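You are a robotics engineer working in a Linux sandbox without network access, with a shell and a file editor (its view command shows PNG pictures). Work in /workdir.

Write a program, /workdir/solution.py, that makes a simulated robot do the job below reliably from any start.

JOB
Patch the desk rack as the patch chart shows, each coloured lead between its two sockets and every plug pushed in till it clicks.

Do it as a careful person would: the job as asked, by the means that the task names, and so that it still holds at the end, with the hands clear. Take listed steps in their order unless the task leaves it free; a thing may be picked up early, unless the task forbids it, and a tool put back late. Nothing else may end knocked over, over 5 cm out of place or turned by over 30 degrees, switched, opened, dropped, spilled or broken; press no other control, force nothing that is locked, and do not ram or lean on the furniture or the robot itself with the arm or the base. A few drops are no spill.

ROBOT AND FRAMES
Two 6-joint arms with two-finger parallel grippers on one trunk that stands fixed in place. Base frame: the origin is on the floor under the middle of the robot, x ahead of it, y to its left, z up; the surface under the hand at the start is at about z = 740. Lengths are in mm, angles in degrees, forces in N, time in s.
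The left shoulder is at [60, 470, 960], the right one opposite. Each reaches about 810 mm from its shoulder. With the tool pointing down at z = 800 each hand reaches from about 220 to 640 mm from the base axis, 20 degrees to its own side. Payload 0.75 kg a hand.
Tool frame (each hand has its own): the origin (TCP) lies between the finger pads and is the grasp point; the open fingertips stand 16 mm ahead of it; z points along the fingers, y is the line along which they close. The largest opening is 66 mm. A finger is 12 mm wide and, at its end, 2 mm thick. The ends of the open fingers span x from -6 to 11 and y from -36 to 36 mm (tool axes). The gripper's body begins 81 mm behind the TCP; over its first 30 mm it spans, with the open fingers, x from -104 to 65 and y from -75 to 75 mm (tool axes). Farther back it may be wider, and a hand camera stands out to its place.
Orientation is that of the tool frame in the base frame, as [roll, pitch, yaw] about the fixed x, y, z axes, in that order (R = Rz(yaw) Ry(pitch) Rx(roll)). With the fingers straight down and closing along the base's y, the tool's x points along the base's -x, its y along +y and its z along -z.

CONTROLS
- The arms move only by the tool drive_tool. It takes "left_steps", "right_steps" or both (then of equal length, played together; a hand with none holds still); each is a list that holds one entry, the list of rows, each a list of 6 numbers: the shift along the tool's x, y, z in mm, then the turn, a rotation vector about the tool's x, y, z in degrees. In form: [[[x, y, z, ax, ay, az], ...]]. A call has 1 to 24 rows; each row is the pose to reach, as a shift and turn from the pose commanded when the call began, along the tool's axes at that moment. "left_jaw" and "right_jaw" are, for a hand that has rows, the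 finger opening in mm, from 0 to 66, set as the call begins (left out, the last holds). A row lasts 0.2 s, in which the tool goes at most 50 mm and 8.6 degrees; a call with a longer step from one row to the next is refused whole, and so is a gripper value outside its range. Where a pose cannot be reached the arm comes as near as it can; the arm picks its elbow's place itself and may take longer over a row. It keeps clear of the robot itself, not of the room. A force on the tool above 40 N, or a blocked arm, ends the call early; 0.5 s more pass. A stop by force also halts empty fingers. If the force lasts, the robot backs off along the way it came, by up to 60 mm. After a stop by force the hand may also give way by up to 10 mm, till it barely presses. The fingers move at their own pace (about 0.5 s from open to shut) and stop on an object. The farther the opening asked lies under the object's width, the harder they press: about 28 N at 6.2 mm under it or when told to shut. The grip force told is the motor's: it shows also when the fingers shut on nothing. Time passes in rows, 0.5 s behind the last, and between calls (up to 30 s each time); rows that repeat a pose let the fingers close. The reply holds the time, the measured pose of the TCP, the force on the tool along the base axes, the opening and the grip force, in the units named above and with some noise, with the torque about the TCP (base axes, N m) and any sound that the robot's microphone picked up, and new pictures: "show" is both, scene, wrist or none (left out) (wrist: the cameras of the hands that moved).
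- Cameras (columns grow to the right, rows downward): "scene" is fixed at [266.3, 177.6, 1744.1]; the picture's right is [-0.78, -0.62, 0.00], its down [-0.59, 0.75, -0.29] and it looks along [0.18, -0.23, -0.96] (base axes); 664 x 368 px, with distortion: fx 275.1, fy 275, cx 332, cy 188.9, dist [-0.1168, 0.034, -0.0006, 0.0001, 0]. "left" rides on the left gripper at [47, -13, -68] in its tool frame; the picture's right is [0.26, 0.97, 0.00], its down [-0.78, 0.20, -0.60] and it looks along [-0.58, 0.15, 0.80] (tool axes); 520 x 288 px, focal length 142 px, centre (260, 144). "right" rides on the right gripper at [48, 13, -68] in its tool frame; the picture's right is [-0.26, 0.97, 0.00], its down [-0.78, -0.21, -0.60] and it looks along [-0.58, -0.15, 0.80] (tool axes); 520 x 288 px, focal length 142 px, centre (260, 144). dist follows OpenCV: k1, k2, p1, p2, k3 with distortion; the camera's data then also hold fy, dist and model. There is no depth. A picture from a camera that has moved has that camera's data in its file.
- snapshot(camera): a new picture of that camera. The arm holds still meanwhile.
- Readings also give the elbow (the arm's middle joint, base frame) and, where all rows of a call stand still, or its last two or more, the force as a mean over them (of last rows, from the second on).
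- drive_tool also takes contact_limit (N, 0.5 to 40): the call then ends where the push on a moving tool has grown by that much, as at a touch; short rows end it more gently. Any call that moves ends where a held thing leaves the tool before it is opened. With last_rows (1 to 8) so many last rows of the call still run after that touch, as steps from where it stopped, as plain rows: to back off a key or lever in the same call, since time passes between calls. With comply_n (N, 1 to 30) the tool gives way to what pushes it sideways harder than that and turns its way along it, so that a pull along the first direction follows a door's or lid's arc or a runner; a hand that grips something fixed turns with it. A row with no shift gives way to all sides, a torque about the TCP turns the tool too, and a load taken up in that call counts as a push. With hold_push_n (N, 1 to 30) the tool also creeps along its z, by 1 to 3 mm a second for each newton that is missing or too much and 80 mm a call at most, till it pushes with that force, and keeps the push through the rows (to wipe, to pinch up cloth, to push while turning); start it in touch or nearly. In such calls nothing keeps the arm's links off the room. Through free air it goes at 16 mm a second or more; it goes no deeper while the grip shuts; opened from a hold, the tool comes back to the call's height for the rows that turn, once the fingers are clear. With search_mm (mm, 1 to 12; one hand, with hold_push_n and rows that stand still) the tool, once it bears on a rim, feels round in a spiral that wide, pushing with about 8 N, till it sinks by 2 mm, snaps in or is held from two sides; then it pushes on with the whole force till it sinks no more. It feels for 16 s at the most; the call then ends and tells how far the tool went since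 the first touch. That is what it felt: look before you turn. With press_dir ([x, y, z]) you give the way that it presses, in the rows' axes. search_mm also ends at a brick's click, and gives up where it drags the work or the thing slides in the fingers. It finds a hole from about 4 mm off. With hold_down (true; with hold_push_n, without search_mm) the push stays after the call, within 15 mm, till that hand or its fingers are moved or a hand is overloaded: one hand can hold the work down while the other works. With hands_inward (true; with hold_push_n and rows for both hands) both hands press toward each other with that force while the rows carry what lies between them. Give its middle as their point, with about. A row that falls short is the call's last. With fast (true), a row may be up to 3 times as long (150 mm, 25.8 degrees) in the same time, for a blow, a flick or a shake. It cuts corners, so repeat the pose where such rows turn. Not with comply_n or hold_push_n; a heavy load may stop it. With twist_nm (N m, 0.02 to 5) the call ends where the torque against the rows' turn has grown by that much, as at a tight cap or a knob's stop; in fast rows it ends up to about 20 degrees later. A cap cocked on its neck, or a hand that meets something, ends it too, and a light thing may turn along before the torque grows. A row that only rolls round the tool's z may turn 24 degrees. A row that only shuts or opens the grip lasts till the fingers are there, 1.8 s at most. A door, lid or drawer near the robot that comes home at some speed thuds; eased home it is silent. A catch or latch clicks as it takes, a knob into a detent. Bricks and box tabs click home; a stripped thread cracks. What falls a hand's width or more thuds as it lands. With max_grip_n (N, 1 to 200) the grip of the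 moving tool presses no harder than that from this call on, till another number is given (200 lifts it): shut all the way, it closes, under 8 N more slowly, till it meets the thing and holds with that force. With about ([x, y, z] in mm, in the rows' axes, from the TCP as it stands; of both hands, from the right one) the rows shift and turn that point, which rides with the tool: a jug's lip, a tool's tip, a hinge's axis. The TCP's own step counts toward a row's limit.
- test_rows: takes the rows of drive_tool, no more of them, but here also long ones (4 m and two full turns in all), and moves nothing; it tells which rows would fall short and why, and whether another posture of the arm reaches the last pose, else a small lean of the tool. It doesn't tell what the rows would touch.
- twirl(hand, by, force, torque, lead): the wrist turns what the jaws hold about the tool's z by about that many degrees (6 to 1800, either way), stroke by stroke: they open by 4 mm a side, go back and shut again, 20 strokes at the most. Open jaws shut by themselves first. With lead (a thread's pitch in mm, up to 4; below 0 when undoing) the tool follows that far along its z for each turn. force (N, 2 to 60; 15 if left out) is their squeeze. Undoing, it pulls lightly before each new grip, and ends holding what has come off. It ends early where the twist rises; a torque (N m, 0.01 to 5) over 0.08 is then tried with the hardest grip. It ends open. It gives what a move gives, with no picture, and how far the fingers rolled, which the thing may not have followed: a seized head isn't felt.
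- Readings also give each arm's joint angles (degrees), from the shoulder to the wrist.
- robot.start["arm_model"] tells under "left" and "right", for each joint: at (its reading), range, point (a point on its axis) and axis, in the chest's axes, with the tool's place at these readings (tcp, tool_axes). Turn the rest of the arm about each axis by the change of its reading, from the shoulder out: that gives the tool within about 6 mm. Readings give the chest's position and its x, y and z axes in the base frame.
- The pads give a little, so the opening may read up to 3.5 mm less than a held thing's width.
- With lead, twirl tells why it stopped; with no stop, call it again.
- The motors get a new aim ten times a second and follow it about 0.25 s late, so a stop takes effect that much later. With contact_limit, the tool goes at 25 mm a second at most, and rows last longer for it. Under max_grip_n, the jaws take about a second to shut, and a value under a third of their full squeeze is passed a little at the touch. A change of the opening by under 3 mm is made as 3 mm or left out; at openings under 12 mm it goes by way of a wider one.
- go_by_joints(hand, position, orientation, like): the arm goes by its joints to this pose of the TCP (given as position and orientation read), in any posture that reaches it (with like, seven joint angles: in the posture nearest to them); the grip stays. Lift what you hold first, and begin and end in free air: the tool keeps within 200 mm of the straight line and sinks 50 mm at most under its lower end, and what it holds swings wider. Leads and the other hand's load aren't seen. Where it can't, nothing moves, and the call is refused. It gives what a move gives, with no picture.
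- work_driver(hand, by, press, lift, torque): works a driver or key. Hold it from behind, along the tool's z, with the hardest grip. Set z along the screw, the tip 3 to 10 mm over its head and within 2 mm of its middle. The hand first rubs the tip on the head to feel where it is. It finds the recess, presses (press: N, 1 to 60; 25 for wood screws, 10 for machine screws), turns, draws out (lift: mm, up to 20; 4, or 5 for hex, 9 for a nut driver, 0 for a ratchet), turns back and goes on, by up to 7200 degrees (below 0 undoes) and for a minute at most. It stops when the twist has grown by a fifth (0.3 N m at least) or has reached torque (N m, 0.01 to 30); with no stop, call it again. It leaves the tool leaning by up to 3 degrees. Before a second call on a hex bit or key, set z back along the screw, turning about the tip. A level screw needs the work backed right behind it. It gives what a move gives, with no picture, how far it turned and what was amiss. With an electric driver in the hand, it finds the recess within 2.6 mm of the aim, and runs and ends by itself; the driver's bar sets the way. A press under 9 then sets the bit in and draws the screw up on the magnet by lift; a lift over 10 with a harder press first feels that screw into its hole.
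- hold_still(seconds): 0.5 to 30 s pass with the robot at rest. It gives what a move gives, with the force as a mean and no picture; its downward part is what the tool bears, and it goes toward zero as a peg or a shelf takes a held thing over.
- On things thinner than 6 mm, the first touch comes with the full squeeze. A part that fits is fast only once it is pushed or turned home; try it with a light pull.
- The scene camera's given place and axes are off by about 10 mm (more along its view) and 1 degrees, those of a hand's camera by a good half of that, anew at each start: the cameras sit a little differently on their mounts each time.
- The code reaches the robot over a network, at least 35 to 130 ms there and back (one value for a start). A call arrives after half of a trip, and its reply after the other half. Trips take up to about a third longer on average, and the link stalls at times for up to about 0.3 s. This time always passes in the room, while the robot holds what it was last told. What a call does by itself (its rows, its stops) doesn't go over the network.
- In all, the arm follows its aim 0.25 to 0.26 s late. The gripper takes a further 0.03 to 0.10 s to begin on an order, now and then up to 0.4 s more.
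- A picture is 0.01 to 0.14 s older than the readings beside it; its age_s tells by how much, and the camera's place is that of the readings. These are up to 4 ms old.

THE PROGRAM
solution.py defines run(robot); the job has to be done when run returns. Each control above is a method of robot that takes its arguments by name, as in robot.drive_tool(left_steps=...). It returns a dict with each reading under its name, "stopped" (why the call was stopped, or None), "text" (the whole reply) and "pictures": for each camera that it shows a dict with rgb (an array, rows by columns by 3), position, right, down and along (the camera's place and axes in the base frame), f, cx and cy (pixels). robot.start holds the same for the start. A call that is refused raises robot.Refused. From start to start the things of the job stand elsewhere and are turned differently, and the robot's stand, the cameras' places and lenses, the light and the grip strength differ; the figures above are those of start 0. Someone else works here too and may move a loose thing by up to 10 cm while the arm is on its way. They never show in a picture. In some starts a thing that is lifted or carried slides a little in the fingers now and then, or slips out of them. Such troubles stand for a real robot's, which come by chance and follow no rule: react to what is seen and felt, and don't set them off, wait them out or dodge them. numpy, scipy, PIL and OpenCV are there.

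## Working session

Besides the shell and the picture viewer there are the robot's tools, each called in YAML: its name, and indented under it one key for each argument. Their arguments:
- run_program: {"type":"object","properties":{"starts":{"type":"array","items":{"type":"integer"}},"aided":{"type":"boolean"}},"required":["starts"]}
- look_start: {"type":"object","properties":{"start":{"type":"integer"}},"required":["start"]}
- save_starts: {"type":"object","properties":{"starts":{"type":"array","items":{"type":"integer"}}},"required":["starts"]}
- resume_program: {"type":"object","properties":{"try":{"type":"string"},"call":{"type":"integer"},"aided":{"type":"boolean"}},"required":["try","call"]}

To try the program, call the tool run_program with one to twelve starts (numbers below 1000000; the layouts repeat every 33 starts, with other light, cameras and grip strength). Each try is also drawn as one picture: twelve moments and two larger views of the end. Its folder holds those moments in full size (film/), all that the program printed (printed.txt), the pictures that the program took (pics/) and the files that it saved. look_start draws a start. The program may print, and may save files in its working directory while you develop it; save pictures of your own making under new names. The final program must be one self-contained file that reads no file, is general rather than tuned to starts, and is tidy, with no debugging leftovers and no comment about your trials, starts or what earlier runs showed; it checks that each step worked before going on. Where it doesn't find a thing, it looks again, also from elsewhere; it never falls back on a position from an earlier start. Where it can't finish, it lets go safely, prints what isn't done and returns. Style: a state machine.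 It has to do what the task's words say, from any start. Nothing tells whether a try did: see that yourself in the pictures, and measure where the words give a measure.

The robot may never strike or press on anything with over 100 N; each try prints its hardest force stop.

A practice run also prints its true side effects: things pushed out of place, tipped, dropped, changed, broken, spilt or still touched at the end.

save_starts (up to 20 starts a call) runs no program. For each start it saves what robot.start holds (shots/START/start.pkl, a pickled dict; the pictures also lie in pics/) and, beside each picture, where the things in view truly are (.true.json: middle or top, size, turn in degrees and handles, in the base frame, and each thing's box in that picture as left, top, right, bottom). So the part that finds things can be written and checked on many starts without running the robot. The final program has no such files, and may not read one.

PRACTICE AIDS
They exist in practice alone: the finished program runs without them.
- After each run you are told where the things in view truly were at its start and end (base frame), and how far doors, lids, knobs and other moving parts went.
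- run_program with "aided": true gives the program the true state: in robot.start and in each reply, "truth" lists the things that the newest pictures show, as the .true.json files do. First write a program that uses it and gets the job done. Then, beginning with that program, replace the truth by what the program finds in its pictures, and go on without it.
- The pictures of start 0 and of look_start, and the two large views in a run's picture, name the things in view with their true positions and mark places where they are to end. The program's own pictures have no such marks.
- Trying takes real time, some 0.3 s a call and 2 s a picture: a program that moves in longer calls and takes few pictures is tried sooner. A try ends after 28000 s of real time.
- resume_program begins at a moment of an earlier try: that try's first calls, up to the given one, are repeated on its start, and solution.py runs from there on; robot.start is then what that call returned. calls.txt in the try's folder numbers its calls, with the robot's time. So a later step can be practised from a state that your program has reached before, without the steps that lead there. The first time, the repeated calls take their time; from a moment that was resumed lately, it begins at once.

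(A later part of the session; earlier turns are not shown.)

View /workdir/tmp/m.png

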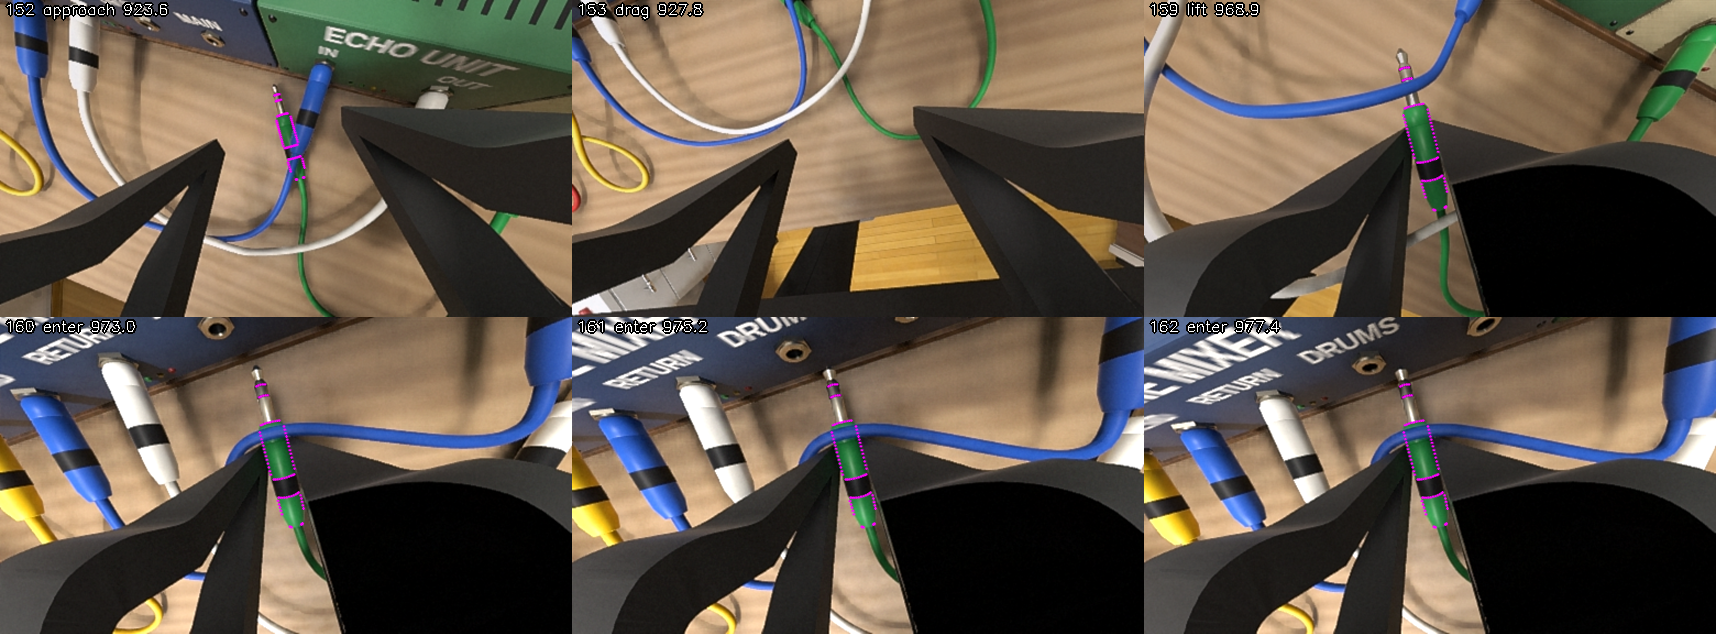

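```bash
cd /workdir && wc -l src/*.py && cat src/m_job.py
```

```text
   102 src/a_geometry.py
   143 src/b_picture.py
   173 src/c_rack.py
    53 src/d_fingers.py
   234 src/e_plug.py
    68 src/f_chart.py
   110 src/g_kinematics.py
    57 src/h_errors.py
   203 src/i_arm.py
   149 src/j_cables.py
   196 src/j_grips.py
   285 src/k_plan.py
   526 src/m_job.py
  2299 total


# ---------------------------------------------------------------- the job

DESK_HEIGHT = 740.0
CARRY_HEIGHT = 64.0      # of a held plug's axis over the desk
PATIENCE = 9            # setbacks after which a socket is given up
MOST_STATES = 600

# Places of the TCP for looking: x from the rack's face, y from the robot's middle toward the arm's own side,
# height over the desk, then the tool's yaw and lean.
RACK_VIEWS = ((-190, 250, 210, 0, 60), (-110, 70, 150, 0, 50), (-130, 170, 110, 0, 42), (-100, 300, 120, 0, 45),
              (-130, 130, 190, 0, 55))
CHART_VIEWS = ((0, 150, 305, 0, 88), (-10, 70, 305, 0, 88), (-20, 240, 315, 0, 86), (-50, 130, 330, 0, 85))
DESK_VIEWS = ((-205, 280, 185, -12, 34), (-170, 110, 130, -12, 30), (-250, 300, 200, -12, 22), (-90, 200, 160, 10, 30))
LOOP_VIEWS = [(-185, y, 95, 0, 15) for y in (350, 250, 150, 50)]
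ASIDE = (-205, 420, 200, 0, 34)

# Aims round a socket's middle (y, z), tried one after another while the tip bears on the rim.
AIMS = ((0, 0), (0, 0), (0, -2.2), (0, 2.2), (2.2, 0), (-2.2, 0))


class Job:
    """The state machine: each state is a method that returns the next state, or None at the end."""

    def __init__(self, robot):
        self.robot = robot
        self.arms = [Arm(robot, hand) for hand in HANDS]
        self.scene = Picture(robot.start["pictures"]["scene"])
        self.chart = {}                 # the colour that belongs in each socket
        self.filled = {}                # the colour that is in each socket
        self.doubtful = set()           # those whose plug is to be looked at
        self.home = set()               # those whose plug was seen to be home since a hand last worked
        self.setbacks = Counter()       # by socket; None counts the others
        self.phantoms = []              # colours and poses of plugs that a closer look didn't bear out
        self.snags = []                 # places where a grip failed
        self.pictures = []              # of the desk, from the latest survey
        self.ends = []                  # how the plugs lie and their leads are wound
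        self.planner = None
        self.arm = self.socket = None   # the arm at work, and the socket that it works for
        self.plug = self.index = None   # the plug that it takes, and which of the ends that is
        self.spot = None                # where to park it if it isn't to go in yet
        self.grip = self.held = None    # the grip on it, and its pose in the tool frame
        self.attempt = None             # the place of a grip that is being tried
        self.roll, self.aims = 0.0, list(AIMS)
        self.states = self.stops = 0

    @property
    def colour(self):
        return self.chart[self.socket]

    def run(self):
        state = self.find_rack
        while state and self.states < MOST_STATES + 30:
            self.states += 1
            try:
                state = state()
            except (Interrupted, np.linalg.LinAlgError) as why:
                self.stops += 1
                state = self.setback(f"{state.__name__} ended early: {why}", self.recover)
        self.report()

    def setback(self, why, state):
        self.setbacks[self.socket] += 1
        print(why if self.socket is None else f"{self.colour} plug for socket {self.socket + 1}: {why}")
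        return state

    def report(self):
        missing = [f"{colour} plug in socket {s + 1}" for s, colour in self.chart.items() if s not in self.home]
        if not self.chart:
            print("Not done: nothing is patched, since the rack or its chart wasn't made out.")
        else:
            print("Not done or not confirmed: " + ", ".join(missing) if missing else "All leads are patched.")

    # ------------------------------------------------------------ getting to know the place

    def travel(self, arm, x, y, z, yaw, lean, jaw=14, show=False):
        place = [x, arm.side * y - arm.errors.origin[1], z]
        arm.go(Pose(place, tool_axes(arm.side * yaw, lean)), jaw=jaw, show=show)

    def view_from(self, arm, view, jaw=14):
        self.travel(arm, *view, jaw=jaw, show=True)
        picture = arm.look()
        for socket in self.filled:
            mask_plug(picture, in_socket(socket, HOME_DEPTH), True)
        return picture

    def make_room(self, arm, *places):
        """Take the other hand aside if it is near one of these places along the rack."""
        other = self.arms[arm is self.arms[0]]
        if min(other.side * (other.tool.p[1] - y) for y in places) < 230:
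            self.travel(other, *ASIDE)

    def find_rack(self):
        """Find the rack in the scene picture, and the hand cameras' true places in their pictures of the fingers."""
        origin = search_rack(self.scene, DESK_HEIGHT)
        camera, _, value, _ = track_rack(self.scene, self.scene.pose.shifted(-origin), np.diag([12, 12, 12, 1, 1, 1]) ** 2)
        origin[:2] = (self.scene.pose @ camera.inv()).p[:2]
        for arm in self.arms:
            arm.errors = Errors(arm.kinematics, origin, 15)
        if value > 18:
            return self.calibrate
        return self.setback("The rack doesn't show in the scene picture.", self.clear_view)

    def clear_view(self):
        """Take the hands out of the scene camera's way."""
        if self.setbacks[None] > 4:
            return None
        for arm in self.arms:
            arm.glide(arm.route(arm.q, arm.kinematics.place(arm.reading.p + arm.side * 60 * Y + 15 * Z, arm.q)))
        self.scene = Picture(self.robot.snapshot(camera="scene")["pictures"]["scene"])
        return self.find_rack

    def calibrate(self):
        """Let each arm learn its own errors by looking at the rack from several places."""
        for arm in self.arms:
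            for shift in (30, 60, 90, None):
                picture = arm.picture()
                if arm.calibrate_mount(picture) or shift is None:
                    break
                arm.slide(arm.tool.shifted(arm.side * shift * Y), jaw=66, show=True)
            arm.look(picture)
        for arm in self.arms:
            self.travel(arm, -200, 330, 230, 0, 30, jaw=66)
        for arm in self.arms:
            sightings = 0
            for view in RACK_VIEWS:
                if sightings < 3:
                    self.view_from(arm, view)
                    sightings += arm.sees_rack
            self.view_from(arm, DESK_VIEWS[0])
            if sightings < 2:
                return self.setback(f"The {arm.hand} hand's camera doesn't make out the rack.", self.clear_view)
        return self.survey if self.chart else self.read_chart

    def read_chart(self):
        """Look at the chart with one hand after the other, till every dot is clear."""
        odds = 0.0
        for view, arm in product(CHART_VIEWS, self.arms):
            x, y, *rest = view
            odds = odds + read_dots(self.view_from(arm, (x, y + arm.side * arm.errors.origin[1], *rest)))
            self.view_from(arm, DESK_VIEWS[0])
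            self.chart = chart_from(odds) or {}
            if self.chart:
                self.planner = Planner(self.arms, self.chart)
                self.ends = separate_leads(sorted(set(self.chart.values())))
                return self.study_leads
        return self.finish

    def study_leads(self):
        """Look at the leads' loops from close by, to see which lie on others or are hooked into them."""
        loose = self.find_all()
        pictures = []
        for arm in self.arms:
            pictures += [self.view_from(arm, view, jaw=66) for view in LOOP_VIEWS]
            self.travel(arm, *DESK_VIEWS[0])
        plugs = defaultdict(list)
        for k, (colour, _) in enumerate(loose):
            plugs[colour].append(k)
        for pair in combinations([colour for colour in plugs if len(plugs[colour]) == 2], 2):
            leads = [(colour, *(loose[k][1] for k in plugs[colour])) for colour in pair]
            loops = [(first(-200 * X) + second(-200 * X)) / 2 for _, first, second in leads]
            if np.linalg.norm(loops[0] - loops[1]) < 250:
                pictures.sort(key=lambda picture: abs(picture.camera(70 * Z)[1] - np.mean(loops, 0)[1]))
                for colour, other, marks in zip(pair, pair[::-1], read_marks(pictures + self.pictures, leads)):
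                    for k, mark in zip(plugs[colour], marks):
                        self.ends[k].marks[other] = mark
        return self.survey

    def survey(self):
        """Find the plugs that still lie on the desk and choose the next move."""
        self.arm = self.socket = self.attempt = None
        self.stops = 0
        wanted = [s for s in self.chart if s not in self.filled and self.setbacks[s] < PATIENCE]
        if self.states > MOST_STATES:
            return self.finish
        if self.doubtful or not wanted:
            self.doubtful = self.doubtful or {s for s in self.filled if s not in self.home and self.setbacks[s] < PATIENCE}
            return self.inspect if self.doubtful else self.finish
        loose = self.find_all()
        step = self.planner.first_step(self.ends[:len(loose) + len(self.filled)], wanted)
        if step is None:
            self.setbacks.update(3 * wanted)
            self.phantoms.clear()
            return self.setback("No plug that is still wanted shows on the desk.", self.survey)
        self.index, self.socket, self.spot = step
        self.plug = loose[self.index][1]
        return self.approach if self.choose_grip(self.arms, self.pictures) else self.survey

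    def find_all(self):
        """The colours and poses of the loose plugs, from as many views as it takes; they come first among the ends."""
        needed = Counter(colour for socket, colour in self.chart.items() if socket not in self.filled)
        self.pictures = [self.view_from(arm, DESK_VIEWS[0]) for arm in self.arms]
        for view in DESK_VIEWS[1:] + (None,):
            loose = [(colour, plug) for colour, count in needed.items() for plug in find_loose(
                self.pictures, colour, count, [pose for name, pose in self.phantoms if name == colour])]
            if len(loose) == sum(needed.values()) or view is None:
                break
            for arm in self.arms:
                self.pictures.append(self.view_from(arm, view))
                self.travel(arm, *DESK_VIEWS[0])
        seen = [End(colour, float(plug(-55 * X)[1]), 27 * abs(plug.R[1, 0]), tuple(
            min(grip.cost for grip in plug_grips(arm, self.pictures, colour, plug, self.filled, self.snags))
            for arm in self.arms)) for colour, plug in loose]
        seen += [End(colour, float(SOCKETS[socket, 1]), 0.0, None, socket) for socket, colour in self.filled.items()]
        self.ends = followed(self.ends, seen)
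        return loose

    # ------------------------------------------------------------ taking a plug up

    def choose_grip(self, arms, pictures):
        """Settle the grip on the chosen plug, and so the arm. Returns whether there is one."""
        self.grip = best_grip(arms, pictures, self.colour, self.plug, self.socket, self.spot, self.filled, self.snags)
        if self.grip is None:
            self.snags.append(self.plug(-50 * X))
            return self.setback("there is no room for the hand", False)
        self.arm = self.grip.arm
        return True

    def approach(self):
        """Look at the plug from above it, and settle the grip on what that shows."""
        arm, tool = self.arm, self.plug @ self.grip.pose
        self.attempt = self.plug(-self.grip.behind * X)
        self.make_room(arm, tool.p[1], SOCKETS[self.socket, 1] if self.spot is None else self.spot)
        arm.go(hovering(tool), work=tool, jaw=66, show=True)
        picture = arm.look()
        seen = locate_plug(picture, self.plug, self.colour)
        if seen is None:
            self.phantoms.append((self.colour, self.plug))
            return self.survey
        self.plug = resting(seen)
        if not self.choose_grip([arm], [picture]):
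            return self.survey
        return self.drag if self.grip.obstruction >= BURIED else self.grasp

    def drag(self):
        """Pull a plug out from under what covers it, by a free part of its cable."""
        arm = self.arm
        self.home.clear()
        behind = self.plug(-130 * X)
        views = [Pose([x, behind[1], z], tool_axes(0, 24)) for x, z in ((-200, 110), (-190, 135), (-160, 135))]
        arm.go(min(views, key=lambda view: arm.posture(view)[0] >= HOPELESS), jaw=66, show=True)
        picture = arm.look()
        tool = cable_grip(arm, picture, self.colour, self.plug, self.filled, self.snags)
        if tool is None:
            return self.grasp
        self.setbacks[self.socket] += 1
        self.attempt = tool.p * [1, 1, 0] + PLUG_HEIGHT * Z
        arm.go(tool.shifted(HOVER * Z), tool.shifted(14 * Z), work=tool, jaw=OPENING)
        arm.slide(tool.shifted(-0.7 * Z), pace=4, learn=False)
        arm.relax(jaw=0, rows=6)
        if not 2 < arm.width < 8:
            return self.miss(f"the fingers shut to {arm.width} mm on its cable")
        raised = arm.tool.shifted(2 * Z)
        arm.slide(raised, raised.shifted(way_out(arm, picture, tool, self.colour, self.plug, self.filled)), pace=6, learn=False)
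        return self.withdraw

    def grasp(self):
        """Go down round the plug and shut the fingers."""
        arm, grip = self.arm, self.grip
        self.home.clear()
        tool = off_desk(self.plug @ grip.pose)
        self.attempt = self.plug(-grip.behind * X)
        arm.go(hovering(tool), tool.shifted(16 * Z), work=tool, jaw=OPENING, show=True)
        seen = recognise_plug(arm.look(), self.plug, self.colour, [3, 3, 1.5, 0.1, 2, 3])
        if seen.likeness < 0.45 or seen.agreeing < 20:
            return self.miss("it isn't where it was")
        plug = resting(seen.plug)
        for above in (14, 3):
            tool = off_desk(plug @ grip.pose)
            arm.slide(tool.shifted(above * Z), tool, pace=4, learn=False)
            if arm.tool.p[2] > tool.p[2] + 1.0:
                arm.slide(tool.shifted(-0.7 * Z), learn=False)
            picture = arm.look()
            mask_plug(picture, plug, False)
            seen = recognise_plug(picture, plug, self.colour, [2, 2, 1.2, 0.1, 2, 2])
            plug = seen.plug if seen.agreeing > 20 else plug
            held = arm.tool.inv() @ plug
            if abs(held(-grip.behind * X)[1]) < 6 and bite(as_held(held)) > max(bite(as_held(grip.pose.inv())) - 3, 1.5):
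                break
            plug = resting(plug)
        else:
            return self.miss("the fingers don't get down round it")
        arm.relax(jaw=0, rows=6)
        if not 10 < arm.width < 14.5:
            return self.miss(f"the fingers shut to {arm.width} mm")
        self.held, self.attempt = as_held(held, centred=True), None
        self.phantoms.clear()
        return self.lift

    def miss(self, why):
        self.snags.append(self.attempt)
        return self.setback(why, self.withdraw)

    def lift(self):
        """Take the plug out from under whatever is above it, and up."""
        arm = self.arm
        raised = arm.tool.shifted(4 * Z)
        free = raised.shifted(way_up(arm.tool, self.held, self.filled))
        arm.slide(raised, free, rise=CARRY_HEIGHT - free(self.held(-50 * X))[2], pace=9, show=True)
        if not self.see_held():
            return self.setback("it isn't in the fingers", self.withdraw)
        return self.carry if self.spot is None and self.grip.handy else self.lay_down

    def see_held(self):
        """Measure how the plug sits in the fingers. Returns whether it is there."""
        arm = self.arm
        picture, prior = arm.look(), arm.tool @ self.held
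        mask_plug(picture, prior, False)
        seen = recognise_plug(picture, prior, self.colour, [3, 0.4, 2, 0.1, 5, 0.7])
        if seen.agreeing < 54:
            wide = recognise_plug(picture, prior, self.colour, [10, 0.6, 4, 0.1, 14, 1.5])
            seen = max(seen, wide, key=lambda sighting: sighting.agreeing)
        if seen.likeness > 0.45 and seen.agreeing > 25:
            self.held = as_held(arm.tool.inv() @ seen.plug)
        return 8 < arm.width < 14.5 and seen.likeness > 0.3

    def note_crossings(self, y):
        """Keep in mind what the held plug goes across on its way to y along the rack."""
        self.ends = moved(self.ends, self.index, self.ends[self.index]._replace(y=float(y)), True)

    def lay_down(self):
        """Put the plug on a clear part of the desk: at its parking spot, else about where it came from."""
        self.setbacks[self.socket] += 0.5
        self.planner.parked[self.colour] += 1
        y = self.plug(-55 * X)[1] if self.spot is None else self.spot
        yaw = springing(self.ends, self.index, y)
        tool = free_spot(self.arm, self.pictures, self.colour, self.plug, self.held, y, yaw, self.filled)
        if tool is None:
            return self.put_back
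        self.note_crossings(tool(self.held(-55 * X))[1])
        return self.set_down(tool)

    def put_back(self):
        """Put the plug down where it came from."""
        place = level(self.plug)
        return self.set_down(off_desk(place.shifted(min(-25 - place.p[0], 0) * X) @ self.held.inv()))

    def set_down(self, tool):
        arm = self.arm
        self.make_room(arm, tool.p[1])
        arm.go(tool.shifted((CARRY_HEIGHT - PLUG_HEIGHT) * Z), work=tool, pace=20)
        arm.slide(tool.shifted(0.7 * Z), pace=7, learn=False)
        self.held = None
        arm.relax(jaw=OPENING)
        arm.slide(arm.tool.shifted(3 * Z), learn=False)
        arm.relax(jaw=widest_opening(arm.tool, self.filled), rows=4)
        return self.withdraw

    def withdraw(self):
        """Open the fingers and take the hand up."""
        arm = self.arm
        self.held = None
        if arm.width < OPENING - 3:
            arm.relax(jaw=OPENING, rows=4)
        clear = arm.tool.shifted(-30 * arm.tool.R[:, 2])
        arm.slide(clear, rise=95 - clear.p[2], pace=12)
        return self.survey

    # ------------------------------------------------------------ plugging it in

    def goal(self, depth):
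        """The tool's pose with the held plug's tip that far into the socket."""
        return in_socket(self.socket, depth, self.roll).shifted(np.r_[0, self.aims[0]]) @ self.held.inv()

    def tip(self):
        """Where the held plug's tip is, from the mouth of its socket."""
        return self.arm.tool(self.held.p) - SOCKETS[self.socket]

    def fits(self):
        """Whether the plug is held so that the hand can push it home."""
        tool = self.goal(HOME_DEPTH + 1)
        return crowding(tool, set(self.filled) - {self.socket}) + self.arm.posture(tool)[0] < 15

    def carry(self):
        """Bring the plug in front of its socket."""
        arm, socket = self.arm, self.socket
        cost, self.roll = best_roll(arm, self.held, socket, self.filled)
        if cost > AWKWARD + 3:
            return self.lay_down
        self.aims = list(AIMS)
        self.note_crossings(SOCKETS[socket, 1])
        above = self.goal(-26).shifted((CARRY_HEIGHT - SOCKETS[socket, 2]) * Z)
        arm.go(above, self.goal(-20), work=self.goal(HOME_DEPTH), pace=20, show=True)
        return self.enter

    def enter(self):
        """Line the tip up with the socket and feed it in."""
        arm = self.arm
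        for depth in (-11, -4, None):
            if not self.see_held():
                return self.setback("it has left the fingers", self.withdraw)
            if not self.fits():
                return self.back_out
            if depth is not None:
                arm.slide(self.goal(depth), pace=3, show=True)
        arm.settle(self.goal(-2.5), self.held.p, np.array([0.25, 1, 1]), 0.9)
        arm.slide(self.goal(8), pace=2, learn=False)
        return self.push if self.tip()[0] > 5.2 else self.back_out

    def back_out(self):
        """Draw the plug back, to try the next aim or, when none is left, a new grip."""
        arm = self.arm
        arm.relax()
        arm.slide(arm.tool.shifted(-max(self.tip()[0] + 18, 0) * X), pace=4, show=True, learn=False)
        self.filled.pop(self.socket, None)
        self.doubtful.discard(self.socket)
        if len(self.aims) > 1 and self.fits():
            self.aims.pop(0)
            return self.enter
        arm.slide(arm.tool.shifted(-10 * X), rise=CARRY_HEIGHT - SOCKETS[0, 2])
        return self.setback("it doesn't go in", self.lay_down)

    def push(self):
        """Push harder and harder along the socket's axis till the plug clicks."""
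        arm = self.arm
        arm.clicked = False
        self.filled[self.socket] = self.colour
        self.doubtful.add(self.socket)
        for force in (5, 9, 13, 16, 18.5, 21, 23.5, 26, 28, 30, 32):
            arm.press(self.goal(min(self.tip()[0] + 1, HOME_DEPTH + 1)), self.held(-self.grip.behind * X), force)
            depth = self.tip()[0]
            if arm.clicked or (force >= 18 and depth < 12) or depth > HOME_DEPTH + 3 or arm.force[0] < -32:
                break
        return self.release if arm.clicked or self.tip()[0] > 14 else self.back_out

    def release(self):
        """Let go of the plug and see whether it is home."""
        arm, socket = self.arm, self.socket
        self.held = None
        arm.relax()
        arm.relax(jaw=OPENING, rows=4)
        arm.slide(arm.tool.shifted(-30 * arm.tool.R[:, 2]), pace=8, show=True)
        plug = self.plug_in(arm.look(), socket)
        if arm.clicked and plug and self.is_home(plug, socket):
            self.doubtful.remove(socket)
        return self.withdraw

    # ------------------------------------------------------------ checking and mending

    def plug_in(self, picture, socket):
        """The plug that a picture shows in a socket, however deep, or None."""
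        sightings = [recognise_plug(picture, in_socket(socket, depth), self.chart[socket], spread)
                     for depth, spread in ((HOME_DEPTH - 2, [4, 1, 1, 0.1, 1.5, 1.5]), (12, [6, 2, 2, 0.1, 5, 4]))]
        seen = sightings[sightings[1].agreeing > sightings[0].agreeing + 8]
        there = np.linalg.norm(seen.plug.p[1:] - SOCKETS[socket, 1:]) < 9 and seen.plug.p[0] > SOCKETS[socket, 0]
        return seen.plug if there and seen.likeness > 0.4 and seen.agreeing > 25 else None

    def is_home(self, plug, socket):
        return plug(-40 * X)[0] + 40 - SOCKETS[socket, 0] > HOME_DEPTH - 1.9

    def inspect(self):
        """Look at a plug in its socket: it may be home, want another push, or have come out."""
        socket = self.socket = min(self.doubtful)
        views = [(arm, Pose([x, SOCKETS[socket, 1] + arm.side * aside, 105], tool_axes(0, 30, -arm.side * roll)), cost)
                 for arm in self.arms
                 for x, aside, roll, cost in ((-50, 0, 10, 0), (-40, 20, 25, 1), (-65, -20, -10, 1.5), (-60, 40, 35, 2))]
        for arm, pose, _ in sorted(views, key=lambda view: view[0].posture(view[1])[0] + view[2])[:3]:
            self.arm = arm
            self.make_room(arm, pose.p[1])
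            arm.go(pose, jaw=66, show=True)
            plug = self.plug_in(arm.look(), socket)
            if plug:
                break
        self.doubtful.remove(socket)
        if plug is None:
            del self.filled[socket]
            return self.setback("it isn't in its socket", self.survey)
        if not self.is_home(plug, socket):
            self.plug, self.spot = plug, None
            self.index = int(np.argmin([abs(end.y - SOCKETS[socket, 1]) + 1e4 * (end.colour != self.colour) for end in self.ends]))
            return self.setback("it isn't home", self.regrip if self.setbacks[socket] < PATIENCE else self.survey)
        self.home.add(socket)
        return self.inspect if self.doubtful else self.survey

    def regrip(self):
        """Take a plug that is partly in by the taper at its rear, which can't slip through the fingers."""
        behind, plug = 73.0, self.plug
        held = as_held(grip_pose(behind, 30).inv())
        options = [(*best_roll(arm, held, self.socket, self.filled), arm) for arm in self.arms]
        cost, self.roll, arm = min(options, key=lambda option: option[0])
        if cost >= HOPELESS:
            return self.setback("no hand reaches it", self.survey)
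        self.travel(self.arm, *DESK_VIEWS[0])
        self.arm, self.grip = arm, Grip(cost, 0.0, arm, held.inv(), behind, True)
        self.make_room(arm, SOCKETS[self.socket, 1])
        self.home.clear()
        for away in (70, 22, 0):
            tool = Pose(plug.p, rot(unrot(plug.R) * [0, 1, 1]) @ rot(self.roll * X)) @ held.inv()
            if away > 50:
                arm.go(tool.shifted(-away * tool.R[:, 2]), work=tool, jaw=OPENING, show=True)
            else:
                arm.slide(tool.shifted(-away * tool.R[:, 2]), pace=6, show=True)
            picture = arm.look()
            mask_plug(picture, plug, False)
            plug = self.plug_in(picture, self.socket) or plug
        arm.relax(jaw=0, rows=6)
        if not 8 < arm.width < 14.5:
            return self.setback(f"the fingers shut to {arm.width} mm", self.withdraw)
        self.held, self.aims = as_held(arm.tool.inv() @ plug, centred=True), list(AIMS)
        return self.push

    def recover(self):
        """After a move that ended early: bring a plug that is still held to a safe place, or take the hand up."""
        if self.arm is None:
            return self.survey if self.chart else self.clear_view
        arm = self.arm
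        if self.held is None:
            self.snags += [] if self.attempt is None else [self.attempt]
            return self.withdraw
        holding = arm.width > 2 and self.stops < 4
        depth, *aside = self.tip()
        if np.linalg.norm(aside) < 12 and depth > -12:
            return self.back_out if holding and (depth < 14 or self.socket not in self.filled) else self.withdraw
        return self.put_back if holding else self.withdraw

    def finish(self):
        """Take both hands away from the work."""
        self.arm = self.socket = None
        for arm in self.arms:
            self.travel(arm, *DESK_VIEWS[0])
        return None


def run(robot):
    Job(robot).run()
```

```bash
cd /workdir && cat src/k_plan.py src/i_arm.py
```

```text
# ---------------------------------------------------------------- the order of work

def find_loose(pictures, colour, count, phantoms):
    """The likeliest plugs of a colour in some pictures, less likely where none was found on a closer look."""
    found = []
    for picture in pictures:
        for likeness, plug in find_plugs(picture, colour):
            found.append((likeness - 0.2 * sum(same_place(plug, other) for other in phantoms), level(plug)))
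    plugs = []
    for likeness, plug in sorted(found, key=lambda entry: -entry[0]):
        if likeness > 0.4 and not any(overlap(plug, other) for other in plugs):
            plugs.append(plug)
    return plugs[:count]


def overlap(plug, other):
    middle = other.inv()(plug(-52 * X)) + 52 * X
    return abs(middle[0]) < 32 and abs(middle[1]) < 10


def same_place(plug, other):
    return np.linalg.norm(plug.p - other.p) < 15 and plug.R[:, 0] @ other.R[:, 0] > 0.9


def lying_at(y, x=-50.0, yaw=0.0):
    """A plug on the desk with its tip at x and the middle of its barrel at y."""
    return Pose([x, y + 55 * heading(yaw)[1], PLUG_HEIGHT], rot(yaw * Z))


def springing(ends, k, y):
    """The heading to which its cable turns plug k if that lies at y: a lead is a springy hairpin."""
    for j, mate in enumerate(ends):
        if j != k and mate.colour == ends[k].colour:
            opening = y - mate.y - copysign(HAIRPIN, ends[k].y - mate.y)
            return min(max(opening * (0.2 if mate.socket is None else 0.42), -58), 58)
    return 0.0


def free_spot(arm, pictures, colour, plug, held, y, yaw, filled):
    """The tool's pose for laying a held plug on a clear part of the desk, about at y and with that heading, or None."""
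    own = colour, plug(-np.arange(0, 160, 5)[:, None] * X)
    best = HOPELESS, None
    for x, aside, turn in product((-30, -48, -70, -95), (0, -10, 10, -25, 25), (0, -15, 15, -45, 45, -80, 80)):
        spot = lying_at(y + aside, x - abs(yaw) / 3, yaw + turn)
        cost = abs(x + 30) / 60 + abs(aside) / 20 + abs(turn) / 30
        if cost < best[0]:
            cost += 25 * clutter(pictures, spot(patch(np.arange(-80, 1, 8), 18, -1.5)), LEAD_COLOURS, own)
            cost += sum(4 * np.exp(-((y + aside - SOCKETS[s, 1]) / 27) ** 2) for s in filled)
        for roll in (0, -10, 10, -20, 20) if cost < best[0] else ():
            tool = off_desk(spot @ Pose(0 * Z, rot(roll * X)) @ held.inv())
            best = min(best, (cost + arm.posture(tool)[0] + crowding(tool, filled) + (roll / 25) ** 2, tool),
                       key=lambda entry: entry[0])
    return best[1]


def best_grip(arms, pictures, colour, plug, socket, spot, filled, snags):
    """The best grip on a plug that is to go into a socket or, if a spot is given, to be parked there."""
    best = np.inf, None
    for grip in sorted((grip for arm in arms for grip in plug_grips(arm, pictures, colour, plug, filled, snags)),
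                       key=lambda grip: grip.cost):
        if grip.cost >= best[0]:
            break
        if spot is not None:
            onward = min(0.5 * grip.arm.posture(lying_at(spot) @ grip.pose)[0], 2 * AWKWARD)
        elif grip.handy:
            onward = min(best_roll(grip.arm, as_held(grip.pose.inv()), socket, filled)[0], AWKWARD)
        else:
            onward = 0.0
        best = min(best, (grip.cost + onward, grip), key=lambda entry: entry[0])
    return best[1] if best[0] < HOPELESS else None


# Moves (each a plug, its socket and its parking spot), their cost, how the plugs lie after them, and the leads they patch.
Way = namedtuple("Way", "moves cost ends leads")


class Planner:
    """Finds the order in which no plug comes to lie under another and no lead is hooked round another.

    It goes lead by lead and reckons along the rack alone. A plug that lies in front of a socket that is
    needed goes first, into a socket of its own or to a parking spot."""

    SLIPPING, TWIST, PARKING, TANGLE, HOOK = 0.5, 0.8, 1.2, 3.0, 20.0

    def __init__(self, arms, chart):
        self.arms, self.chart = arms, chart
        self.span = {colour: np.ptp([SOCKETS[s, 1] for s in chart if chart[s] == colour]) for colour in chart.values()}
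        self.parked = Counter()     # how often each lead's plugs were laid down
        self.wanted = []            # the sockets that are still to be filled
        self.lead = None            # the one that is being worked on

    @lru_cache(None)
    def taking(self, y, yaw):
        """Each arm's cost of taking a plug that is going to lie so, less what the choice of grip then saves."""
        plug = lying_at(y, -45 - abs(yaw) / 2, yaw)
        return tuple(max(min(grip.cost for grip in grips_at(arm, plug, 49.0, 0.0, {})) - 1.5, 0.2) for arm in self.arms)

    @lru_cache(None)
    def pushing(self, socket, neighbours):
        return tuple(min(best_roll(arm, as_held(grip_pose(behind, 30).inv()), socket, neighbours)[0] + GRIP_PLACES[behind]
                         for behind in (49.0, 66.0)) for arm in self.arms)

    def open_sockets(self, ends, colour):
        return [s for s in self.wanted if self.chart[s] == colour and all(end.socket != s for end in ends)]

    @staticmethod
    def covering(end, ends, lanes=()):
        """The cost of taking a loose plug, for the plugs that are over it or close beside it, or will be in some lanes."""
        cost = 0.0
        for y in [other.y for other in ends if other.socket is not None] + list(lanes):
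            cost += 25 * exp(-(max(abs(end.y - y) - 0.2 * end.half, 0) / 24) ** 2)
        for other in ends:
            if other.socket is None and other is not end:
                cost += 3 * exp(-(max(abs(end.y - other.y) - 0.5 * (end.half + other.half), 0) / 18) ** 2)
        return cost

    def best(self, ways, count, lanes=(), colour=None):
        """The ways that promise most, no two with a like outcome, if a lead of this colour is going to fill these lanes."""
        def outlook(way):
            return way.cost + sum(self.covering(end, way.ends, () if end.colour == colour else lanes)
                                  for end in way.ends if end.socket is None)

        outcomes = {}
        for way in sorted(ways, key=outlook):
            outcomes.setdefault(frozenset((end.colour, round(end.y / 45 + 0.2)) for end in way.ends), way)
        return list(outcomes.values())[:count]

    def lying(self, ends, k, y):
        """Plug k as it would lie loose at y."""
        yaw = springing(ends, k, y)
        return ends[k]._replace(y=y, half=27 * abs(heading(yaw)[1]), taking=self.taking(round(y / 20) * 20, round(yaw / 11) * 11))

    def crossing(self, ends, k, after):
        """The cost of carrying plug k to where it is afterwards, for the leads that it crosses or is hooked into."""
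        end, there = ends[k], after[k]
        crossed = Counter(ends[j].colour for j in passed(ends, k, there.y))
        lead = [mate for mate in after if mate.colour == end.colour]
        cost, may_slip = self.TWIST * crossed[end.colour], all(mate.socket is not None for mate in lead)
        for colour in end.marks:
            before = winding(ends, end.colour, colour)
            now = winding(after, end.colour, colour) if crossed else before
            cost += 2 * self.HOOK * (max(now, CROSSED) - max(before, CROSSED))
            if before > CROSSED:
                cost += (now > CROSSED) * abs(there.y - end.y) / 25 + self.HOOK * crossed[end.colour]
            if crossed[colour] and now >= before:
                loose = sum(other.socket is None for other in ends if other.colour == colour)
                cost += loose * (self.TANGLE if there.socket is None else self.TWIST)
                if any(colour in mate.under for mate in lead):
                    # Only a lead that ends up tighter than the one above it draws itself out from under that.
                    tighter = self.span[end.colour] > max(self.span[colour], CABLE_LENGTH / 2)
                    cost += self.SLIPPING if may_slip and tighter and crossed[colour] == 1 and not loose else self.HOOK
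                    may_slip = False
        return cost

    def shift(self, ends, k, y, socket=None):
        """What it costs to carry plug k to y, apart from the arm's strain, and how the plugs lie then."""
        end = ends[k]
        after = moved(ends, k, self.lying(ends, k, y) if socket is None else end._replace(y=y, socket=socket), True)
        cost = self.covering(end, ends) + self.crossing(ends, k, after)
        for j, mate in enumerate(ends):
            if j != k and mate.colour == end.colour:
                far = abs(y - mate.y)
                if mate.socket is None and far > 30:
                    kept = min(max(far, 60), 178) if socket is not None else min(far, 270)
                    trails = y + copysign(kept, mate.y - y)
                    drawn = max(far - kept, 0) / 60
                    cost += drawn ** 2 + min(drawn, 0.5) * self.covering(mate, ends)
                    cost += self.HOOK * bool(passed(after, j, trails))
                    cost += (j in passed(ends, k, y)) * (socket is not None) * far / 100
                    if abs(kept - far) > 5 or kept > (100 if socket is None else 75):
                        after = moved(after, j, self.lying(after, j, trails), False)
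                elif mate.socket is not None and socket is None:
                    cost += (max(far - 125, 0) / 12) ** 2 + (max(55 - far, 0) / 10) ** 2
        return cost, after

    def parkings(self, way, k, spots):
        """A way goes on with plug k being parked at one of some spots; its partner goes ahead where that is in the way."""
        end = way.ends[k]
        socket = next(s for s in self.chart if self.chart[s] == end.colour and all(e.socket != s for e in way.ends))
        for y in spots:
            cost, ends, steps = way.cost, way.ends, [(k, socket, y)]
            side = copysign(1, y - end.y)
            for j, other in enumerate(ends):
                if j != k and other.colour == end.colour and other.socket is None:
                    if 0 < side * (other.y - end.y) < side * (y - end.y) + 36:
                        steps.insert(0, (j, socket, y + HAIRPIN * side))
            if abs(steps[0][2]) < SEAMS[0] + 70:
                for j, _, spot in steps:
                    extra, after = self.shift(ends, j, spot)
                    cost += self.PARKING + max(self.parked[end.colour] - 2, 0) ** 2 / 2 + abs(spot - ends[j].y) / 300 + extra
                    cost += min(a + 0.5 * b for a, b in zip(ends[j].taking, after[j].taking))
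                    cost += sum(4 * exp(-((other.y - spot) / 42) ** 2) + 20 * exp(-((other.y - spot) / 20) ** 2)
                                for other in after if other.socket is None and other.colour != end.colour)
                    ends = after
                yield Way(way.moves + steps, cost, ends, way.leads)

    def clearings(self, way, lanes, plugs, colour, may_seat):
        """A way goes on with some of these plugs being taken out of the lanes that a lead needs."""
        ways = [way]
        for j in plugs:
            for way in list(ways):
                other = way.ends[j]
                if other.socket is None and min(abs(other.y - lane) for lane in lanes) - other.half < 44:
                    spots = [lane + step for lane in lanes for step in (-122, -55, 55, 122)]
                    ways += self.parkings(way, j, [y for y in spots if 14 < abs(y - other.y) < 270
                                                   and min(abs(y - lane) for lane in lanes) > 50])
                    for socket in self.open_sockets(way.ends, other.colour) if may_seat else ():
                        ways += self.seatings(way, j, socket)
            ways = self.best(ways, 5, lanes, colour)
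        return ways

    def seatings(self, way, k, socket):
        """A way goes on with plug k being put into a socket; if no arm can do that well, it is moved a little first."""
        lane, end = float(SOCKETS[socket, 1]), way.ends[k]
        pushing = self.pushing(socket, tuple(sorted(
            other.socket for other in way.ends if other.socket is not None and abs(other.socket - socket) == 1)))

        def strain(plug):
            return min(a + b for a, b in zip(plug.taking, pushing))

        ways = self.clearings(way, [lane], [j for j in range(len(way.ends)) if j != k], None, False)
        if strain(end) > min(pushing) + AWKWARD:
            ways += self.parkings(way, k, [end.y + step for step in (-90, -45, 0, 45, 90)])
        for moves, cost, ends, leads in ways:
            extra, after = self.shift(ends, k, lane, socket)
            yield Way(moves + [(k, socket, None)], cost + extra + min(strain(ends[k]), 20.0), after, leads)

    def completions(self, way, colour):
        """A way goes on with the plugs of one lead being put into their sockets."""
        lanes = [float(SOCKETS[s, 1]) for s in self.open_sockets(way.ends, colour)]
        own = [k for k, end in enumerate(way.ends) if end.colour == colour and end.socket is None]
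        if not lanes or not own:
            return [way]
        way = way._replace(cost=way.cost + 0.6 * (not way.leads and colour != self.lead), leads=way.leads + [colour])
        ways = self.clearings(way, lanes, [j for j in range(len(way.ends)) if j not in own], colour, True)
        for _ in range(min(len(own), len(lanes))):
            ways = self.best([longer for way in ways for k in own if way.ends[k].socket is None
                              for socket in self.open_sockets(way.ends, colour) for longer in self.seatings(way, k, socket)], 8)
        return ways

    def unwindings(self, way, pair):
        """A way goes on with a plug of two wound leads being carried back across the other lead, room being made first."""
        plugs = sorted((k for k, end in enumerate(way.ends) if end.colour in pair), key=lambda k: way.ends[k].y)
        before = winding(way.ends, *pair)
        roomy, longer = [way], []
        for k in plugs:
            if way.ends[k].socket is None:
                roomy += [wider for narrow in roomy if len(narrow.moves) < len(way.moves) + 2
                          for wider in self.parkings(narrow, k, [way.ends[k].y + step for step in (-60, 60)])]
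        plugs = plugs if before > CROSSED else plugs[1:3]
        for wide, (k, j) in product(roomy, [*zip(plugs, plugs[1:]), *zip(plugs[1:], plugs)]):
            end, other = wide.ends[k], wide.ends[j]
            if end.socket is None and end.colour != other.colour:
                longer += self.parkings(wide, k, [other.y + copysign(gap, other.y - end.y) for gap in (36, 55)])
        return [way for way in longer if winding(way.ends, *pair) < before]

    def whole(self, way):
        """The best way on till all leads are patched."""
        colours = sorted({self.chart[s] for s in self.wanted})
        plans = {frozenset(): [way]}
        for _ in colours:
            longer = defaultdict(list)
            for (done, ways), colour in product(plans.items(), colours):
                for way in ways if colour not in done else ():
                    longer[done | {colour}] += self.completions(way, colour)
            plans = {done: self.best(ways, 4) for done, ways in longer.items()}
        return plans[frozenset(colours)][0]

    def first_step(self, ends, wanted):
        """The plug to be moved first, its socket and, if it is only to be parked, its spot; None if nothing can be done."""
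        self.wanted = wanted
        openings = [Way([], 0.0, ends, [])]
        for pair in combinations(sorted({end.colour for end in ends}), 2):
            ways = openings[:1]
            while ways and winding(ways[0].ends, *pair) > APART and sum(
                    end.colour in pair and end.socket is None for end in ends) > 2:
                ways = self.best([longer for way in ways for longer in self.unwindings(way, pair)], 3)
                openings += ways[:2]
        self.plan = min(map(self.whole, openings), key=lambda way: way.cost)
        if not self.plan.moves:
            return None
        self.lead = self.plan.leads[0]
        return self.plan.moves[0]


# ---------------------------------------------------------------- one arm

FRICTION = np.array([0.2, 0.95, 0.4, 0.45, 0.25, 0.45])     # half the band in which a joint sticks, degrees
SAG = np.array([0.0, 0.5, 0.1, 0.0, 0.1, 0.0])              # how far a joint hangs beyond its command, degrees
STIFFNESS = np.array([2.5, 6.0, 6.0, 1.5, 2.5, 0.5])        # N m a degree


class Interrupted(Exception):
    """A move ended before its last row, or there is no way to make it."""


class OutOfReach(Interrupted):
    """The arm fell short of a row."""


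class Arm:
    """Moves in the desk frame. The joints stick and sag, so each command leads its aim by a learnt amount."""

    def __init__(self, robot, hand):
        self.robot, self.hand = robot, hand
        self.kinematics = Kinematics(robot.start, hand)
        self.side = self.kinematics.side
        self.take(robot.start)
        droop = self.q[[1, 2, 4]].sum() - 180.0
        self.command = self.q - np.array([self.q[0] - self.q[5], 0.7 * droop, 0.15 * droop, self.q[3], 0.15 * droop, 0])
        self.bias, self.band = -SAG, FRICTION
        self.mount = self.errors = None
        self.clicked = self.sees_rack = False

    def take(self, reply):
        self.reply = reply
        self.reading = Pose(reply[self.hand + "_position"], Rotation.from_euler(
            "xyz", reply[self.hand + "_orientation"], degrees=True).as_matrix())
        self.q = self.kinematics.follow(self.reading, np.array(reply[self.hand + "_joint angles"])[JOINTS])
        self.width = reply[self.hand + "_gripper_width"]
        self.force = np.array(reply[self.hand + "_ft_force"])
        self.pictures = dict(reply.get("pictures") or {})

    @property
    def tool(self):
        return self.errors.tool(self.q)

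    def posture(self, pose):
        """The strain of the best posture for a pose of the tool, and roughly its readings."""
        ideal = self.errors.base(self.errors.state).inv() @ pose
        best = np.inf, None
        for bent in (1, -1):
            q = self.kinematics.solve(ideal, bent)
            if q is None:
                break
            q -= self.errors.state[Errors.OFFSET]
            best = min(best, (self.kinematics.strain(q), q), key=lambda entry: entry[0])
        return best

    def joints_for(self, pose, q):
        """Readings close to given ones at which the tool truly is at a pose."""
        for _ in range(3):
            q = self.kinematics.follow(self.kinematics.pose(q) @ self.errors.tool(q).inv() @ pose, q)
        return q

    def call(self, control, command, arguments):
        """Use a control that ends at a joint command, unless it is stopped."""
        try:
            self.take(control(**arguments))
        except self.robot.Refused as refusal:
            raise Interrupted(str(refusal))
        self.command = command
        self.clicked |= any(word in line for line in self.reply["text"].splitlines() if "heard" in line
                            for word in ("snap", "click"))
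        if self.reply["stopped"] or "out of reach" in self.reply["text"]:
            self.command, self.bias = self.q, -SAG
            raise Interrupted(self.reply["stopped"]) if self.reply["stopped"] else OutOfReach("out of reach")

    def play(self, commands, jaw=None, show=False):
        """Send joint commands as rows, split where a step is too long for one."""
        path = [self.command]
        for q in commands:
            step = self.kinematics.pose(q).minus(self.kinematics.pose(path[-1]))
            parts = int(max(np.linalg.norm(step[:3]) / 44, np.linalg.norm(step[3:]) / 7.6)) + 1
            path += list(np.linspace(path[-1], q, parts + 1)[1:])
        for first in range(1, len(path), 24):
            part = path[first:first + 24]
            origin = self.kinematics.pose(self.command).inv()
            rows = [(origin @ self.kinematics.pose(q)).minus(Pose(0 * Z)).tolist() for q in part]
            arguments = {self.hand + "_steps": [rows]}
            if jaw is not None:
                arguments[self.hand + "_jaw"] = float(jaw)
            if show and first + 24 >= len(path):
                arguments["show"] = "wrist"
            self.call(self.robot.drive_tool, part[-1], arguments)

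    def hop(self, q):
        """Go by the joints alone, which gets past a straight wrist."""
        pose = self.kinematics.pose(q)
        self.call(self.robot.go_by_joints, q, dict(
            hand=self.hand, position=pose.p.tolist(), like=np.insert(q, 2, 0.0).tolist(),
            orientation=Rotation.from_matrix(pose.R).as_euler("xyz", degrees=True).tolist()))

    def relax(self, jaw=None, rows=3, show=False):
        """Stay put with the motors slack."""
        self.play([self.q + self.bias] * rows, jaw, show)

    def glide(self, path, jaw=None, show=False, learn=True):
        """Go along a joint path with the friction made up for, ease into its end, and leave the motors slack."""
        start, end = self.q, path[-1]
        before = path[-2] if len(path) > 1 else start
        if np.abs(end - before).max() > 1.0:
            path = path[:-1] + [end + share * (before - end) for share in (0.35, 0.1, 0.0)]
        at, way, commands = start, np.zeros(6), []
        for q in path:
            moving = np.abs(q - at) > 0.025
            way, at = np.where(moving, np.sign(q - at), way), np.where(moving, q, at)
            commands.append(q + self.bias + way * self.band)
        self.play(commands + [commands[-1]] * 2 + [end + self.bias], jaw, show)
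        if learn:
            short = self.kinematics.least_step(end, self.reading.p, self.kinematics.pose(end).minus(self.reading),
                                               np.array([1, 1, 1, 3, 3, 3]))
            stuck = (np.abs(self.q - start) < 0.03) & (np.abs(end - start) > 0.04)
            short = (np.clip(short, -0.5, 0.5) + 0.06 * way * stuck) * np.abs(way)
            self.bias = self.bias + 0.45 * short
            self.band = np.clip(self.band + 0.25 * short * way, 0.3 * FRICTION, 2.0 * FRICTION)

    def route(self, start, end, pace=35.0):
        """A joint path on which the TCP goes straight while the wrist's joints turn evenly."""
        a, b = self.kinematics.pose(start).p, self.kinematics.pose(end).p
        count = int(max(np.linalg.norm(b - a) / pace, np.abs(end - start).max() / 7)) + 1
        return [self.kinematics.place(a + (b - a) * t, start + (end - start) * t)
                for t in np.arange(1, count + 1) / count]

    def lines(self, q, poses, pace):
        """A joint path from q on which the tool goes in straight lines through some poses."""
        path = [q]
        for pose in poses:
            origin = self.errors.tool(path[-1])
            step = pose.minus(origin)
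            count = int(max(np.linalg.norm(step[:3]), 3 * np.linalg.norm(step[3:])) / pace) + 1
            for t in np.arange(1, count + 1) / count:
                path.append(self.joints_for(origin.moved(t * step), path[-1]))
        return path[1:]

    def go(self, pose, *onward, work=None, jaw=None, show=False, pace=35.0):
        """Go through free air to a pose and straight on, in the posture that suits the pose of the work to come."""
        q = self.posture(work or pose)[1]
        if q is None:
            raise Interrupted("out of reach")
        q = self.lines(self.joints_for(work or pose, q), [pose], 15.0)[-1]
        rest = [q] * len(onward) + self.lines(q, onward, 9.0)
        try:
            self.glide(self.route(self.q, q, pace) + rest, jaw, show)
        except OutOfReach:
            if abs(self.q[4]) > 12:
                raise
            self.hop(q + self.bias)
            self.glide([q] + rest, jaw, show)

    def slide(self, *poses, rise=0.0, pace=10.0, jaw=None, show=False, learn=True):
        """Go in straight lines through some poses, and then rise with the wrist's joints as they are."""
        path = self.lines(self.q, poses, pace)
        if rise > 0:
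            path += self.route(path[-1], self.kinematics.place(self.kinematics.pose(path[-1]).p + rise * Z, path[-1]), pace)
        self.glide(path, jaw, show, learn)

    def settle(self, pose, point, weight, within, tries=4):
        """Nudge the joints till a point of the tool is where the pose has it, each axis counted by its weight."""
        for left in range(tries, -1, -1):
            step = np.r_[pose(point) - self.tool(point), pose.minus(self.tool)[3:]]
            off = np.linalg.norm(step[:3] * weight)
            if off < within or not left:
                return off
            self.glide([self.q + self.kinematics.least_step(self.q, self.reading(point), step, np.r_[weight, 1, 1, 1])])

    def press(self, pose, point, force):
        """Hold a pose while pushing toward the rack through a point of the tool, making up for the joints' give."""
        q = self.joints_for(pose, self.q)
        way = np.sign(self.joints_for(pose.shifted(3 * X), q) - q)
        torque = force * np.degrees(self.kinematics.jacobian(q, self.kinematics.pose(q)(point))[0]) / 1000
        self.play([q + self.bias + way * self.band + torque / STIFFNESS] * 3)

    def picture(self):
        """The hand camera's picture of this moment."""
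        if self.hand not in self.pictures:
            self.play([self.command], show=True)
        return Picture(self.pictures.pop(self.hand))

    def calibrate_mount(self, picture):
        """Find where the camera truly sits from a picture of the open fingers. Returns whether that worked."""
        self.mount, share = fit_mount(picture, self.reading.inv() @ picture.pose, self.width)
        return share > 0.75

    def look(self, picture=None):
        """Take a picture, and learn from the rack in it where the hand truly is."""
        picture = picture or self.picture()
        picture.block_fingers(self.mount)
        self.errors.arrive(self.q)
        expected = self.errors.expect(self.q, self.mount)
        seen, after, value, share = track_rack(picture, *expected[:2])
        self.sees_rack = value > 12 and share > 0.2
        if self.sees_rack:
            self.errors.learn(expected, seen, after)
        picture.camera = self.tool @ self.mount
        return picture
```

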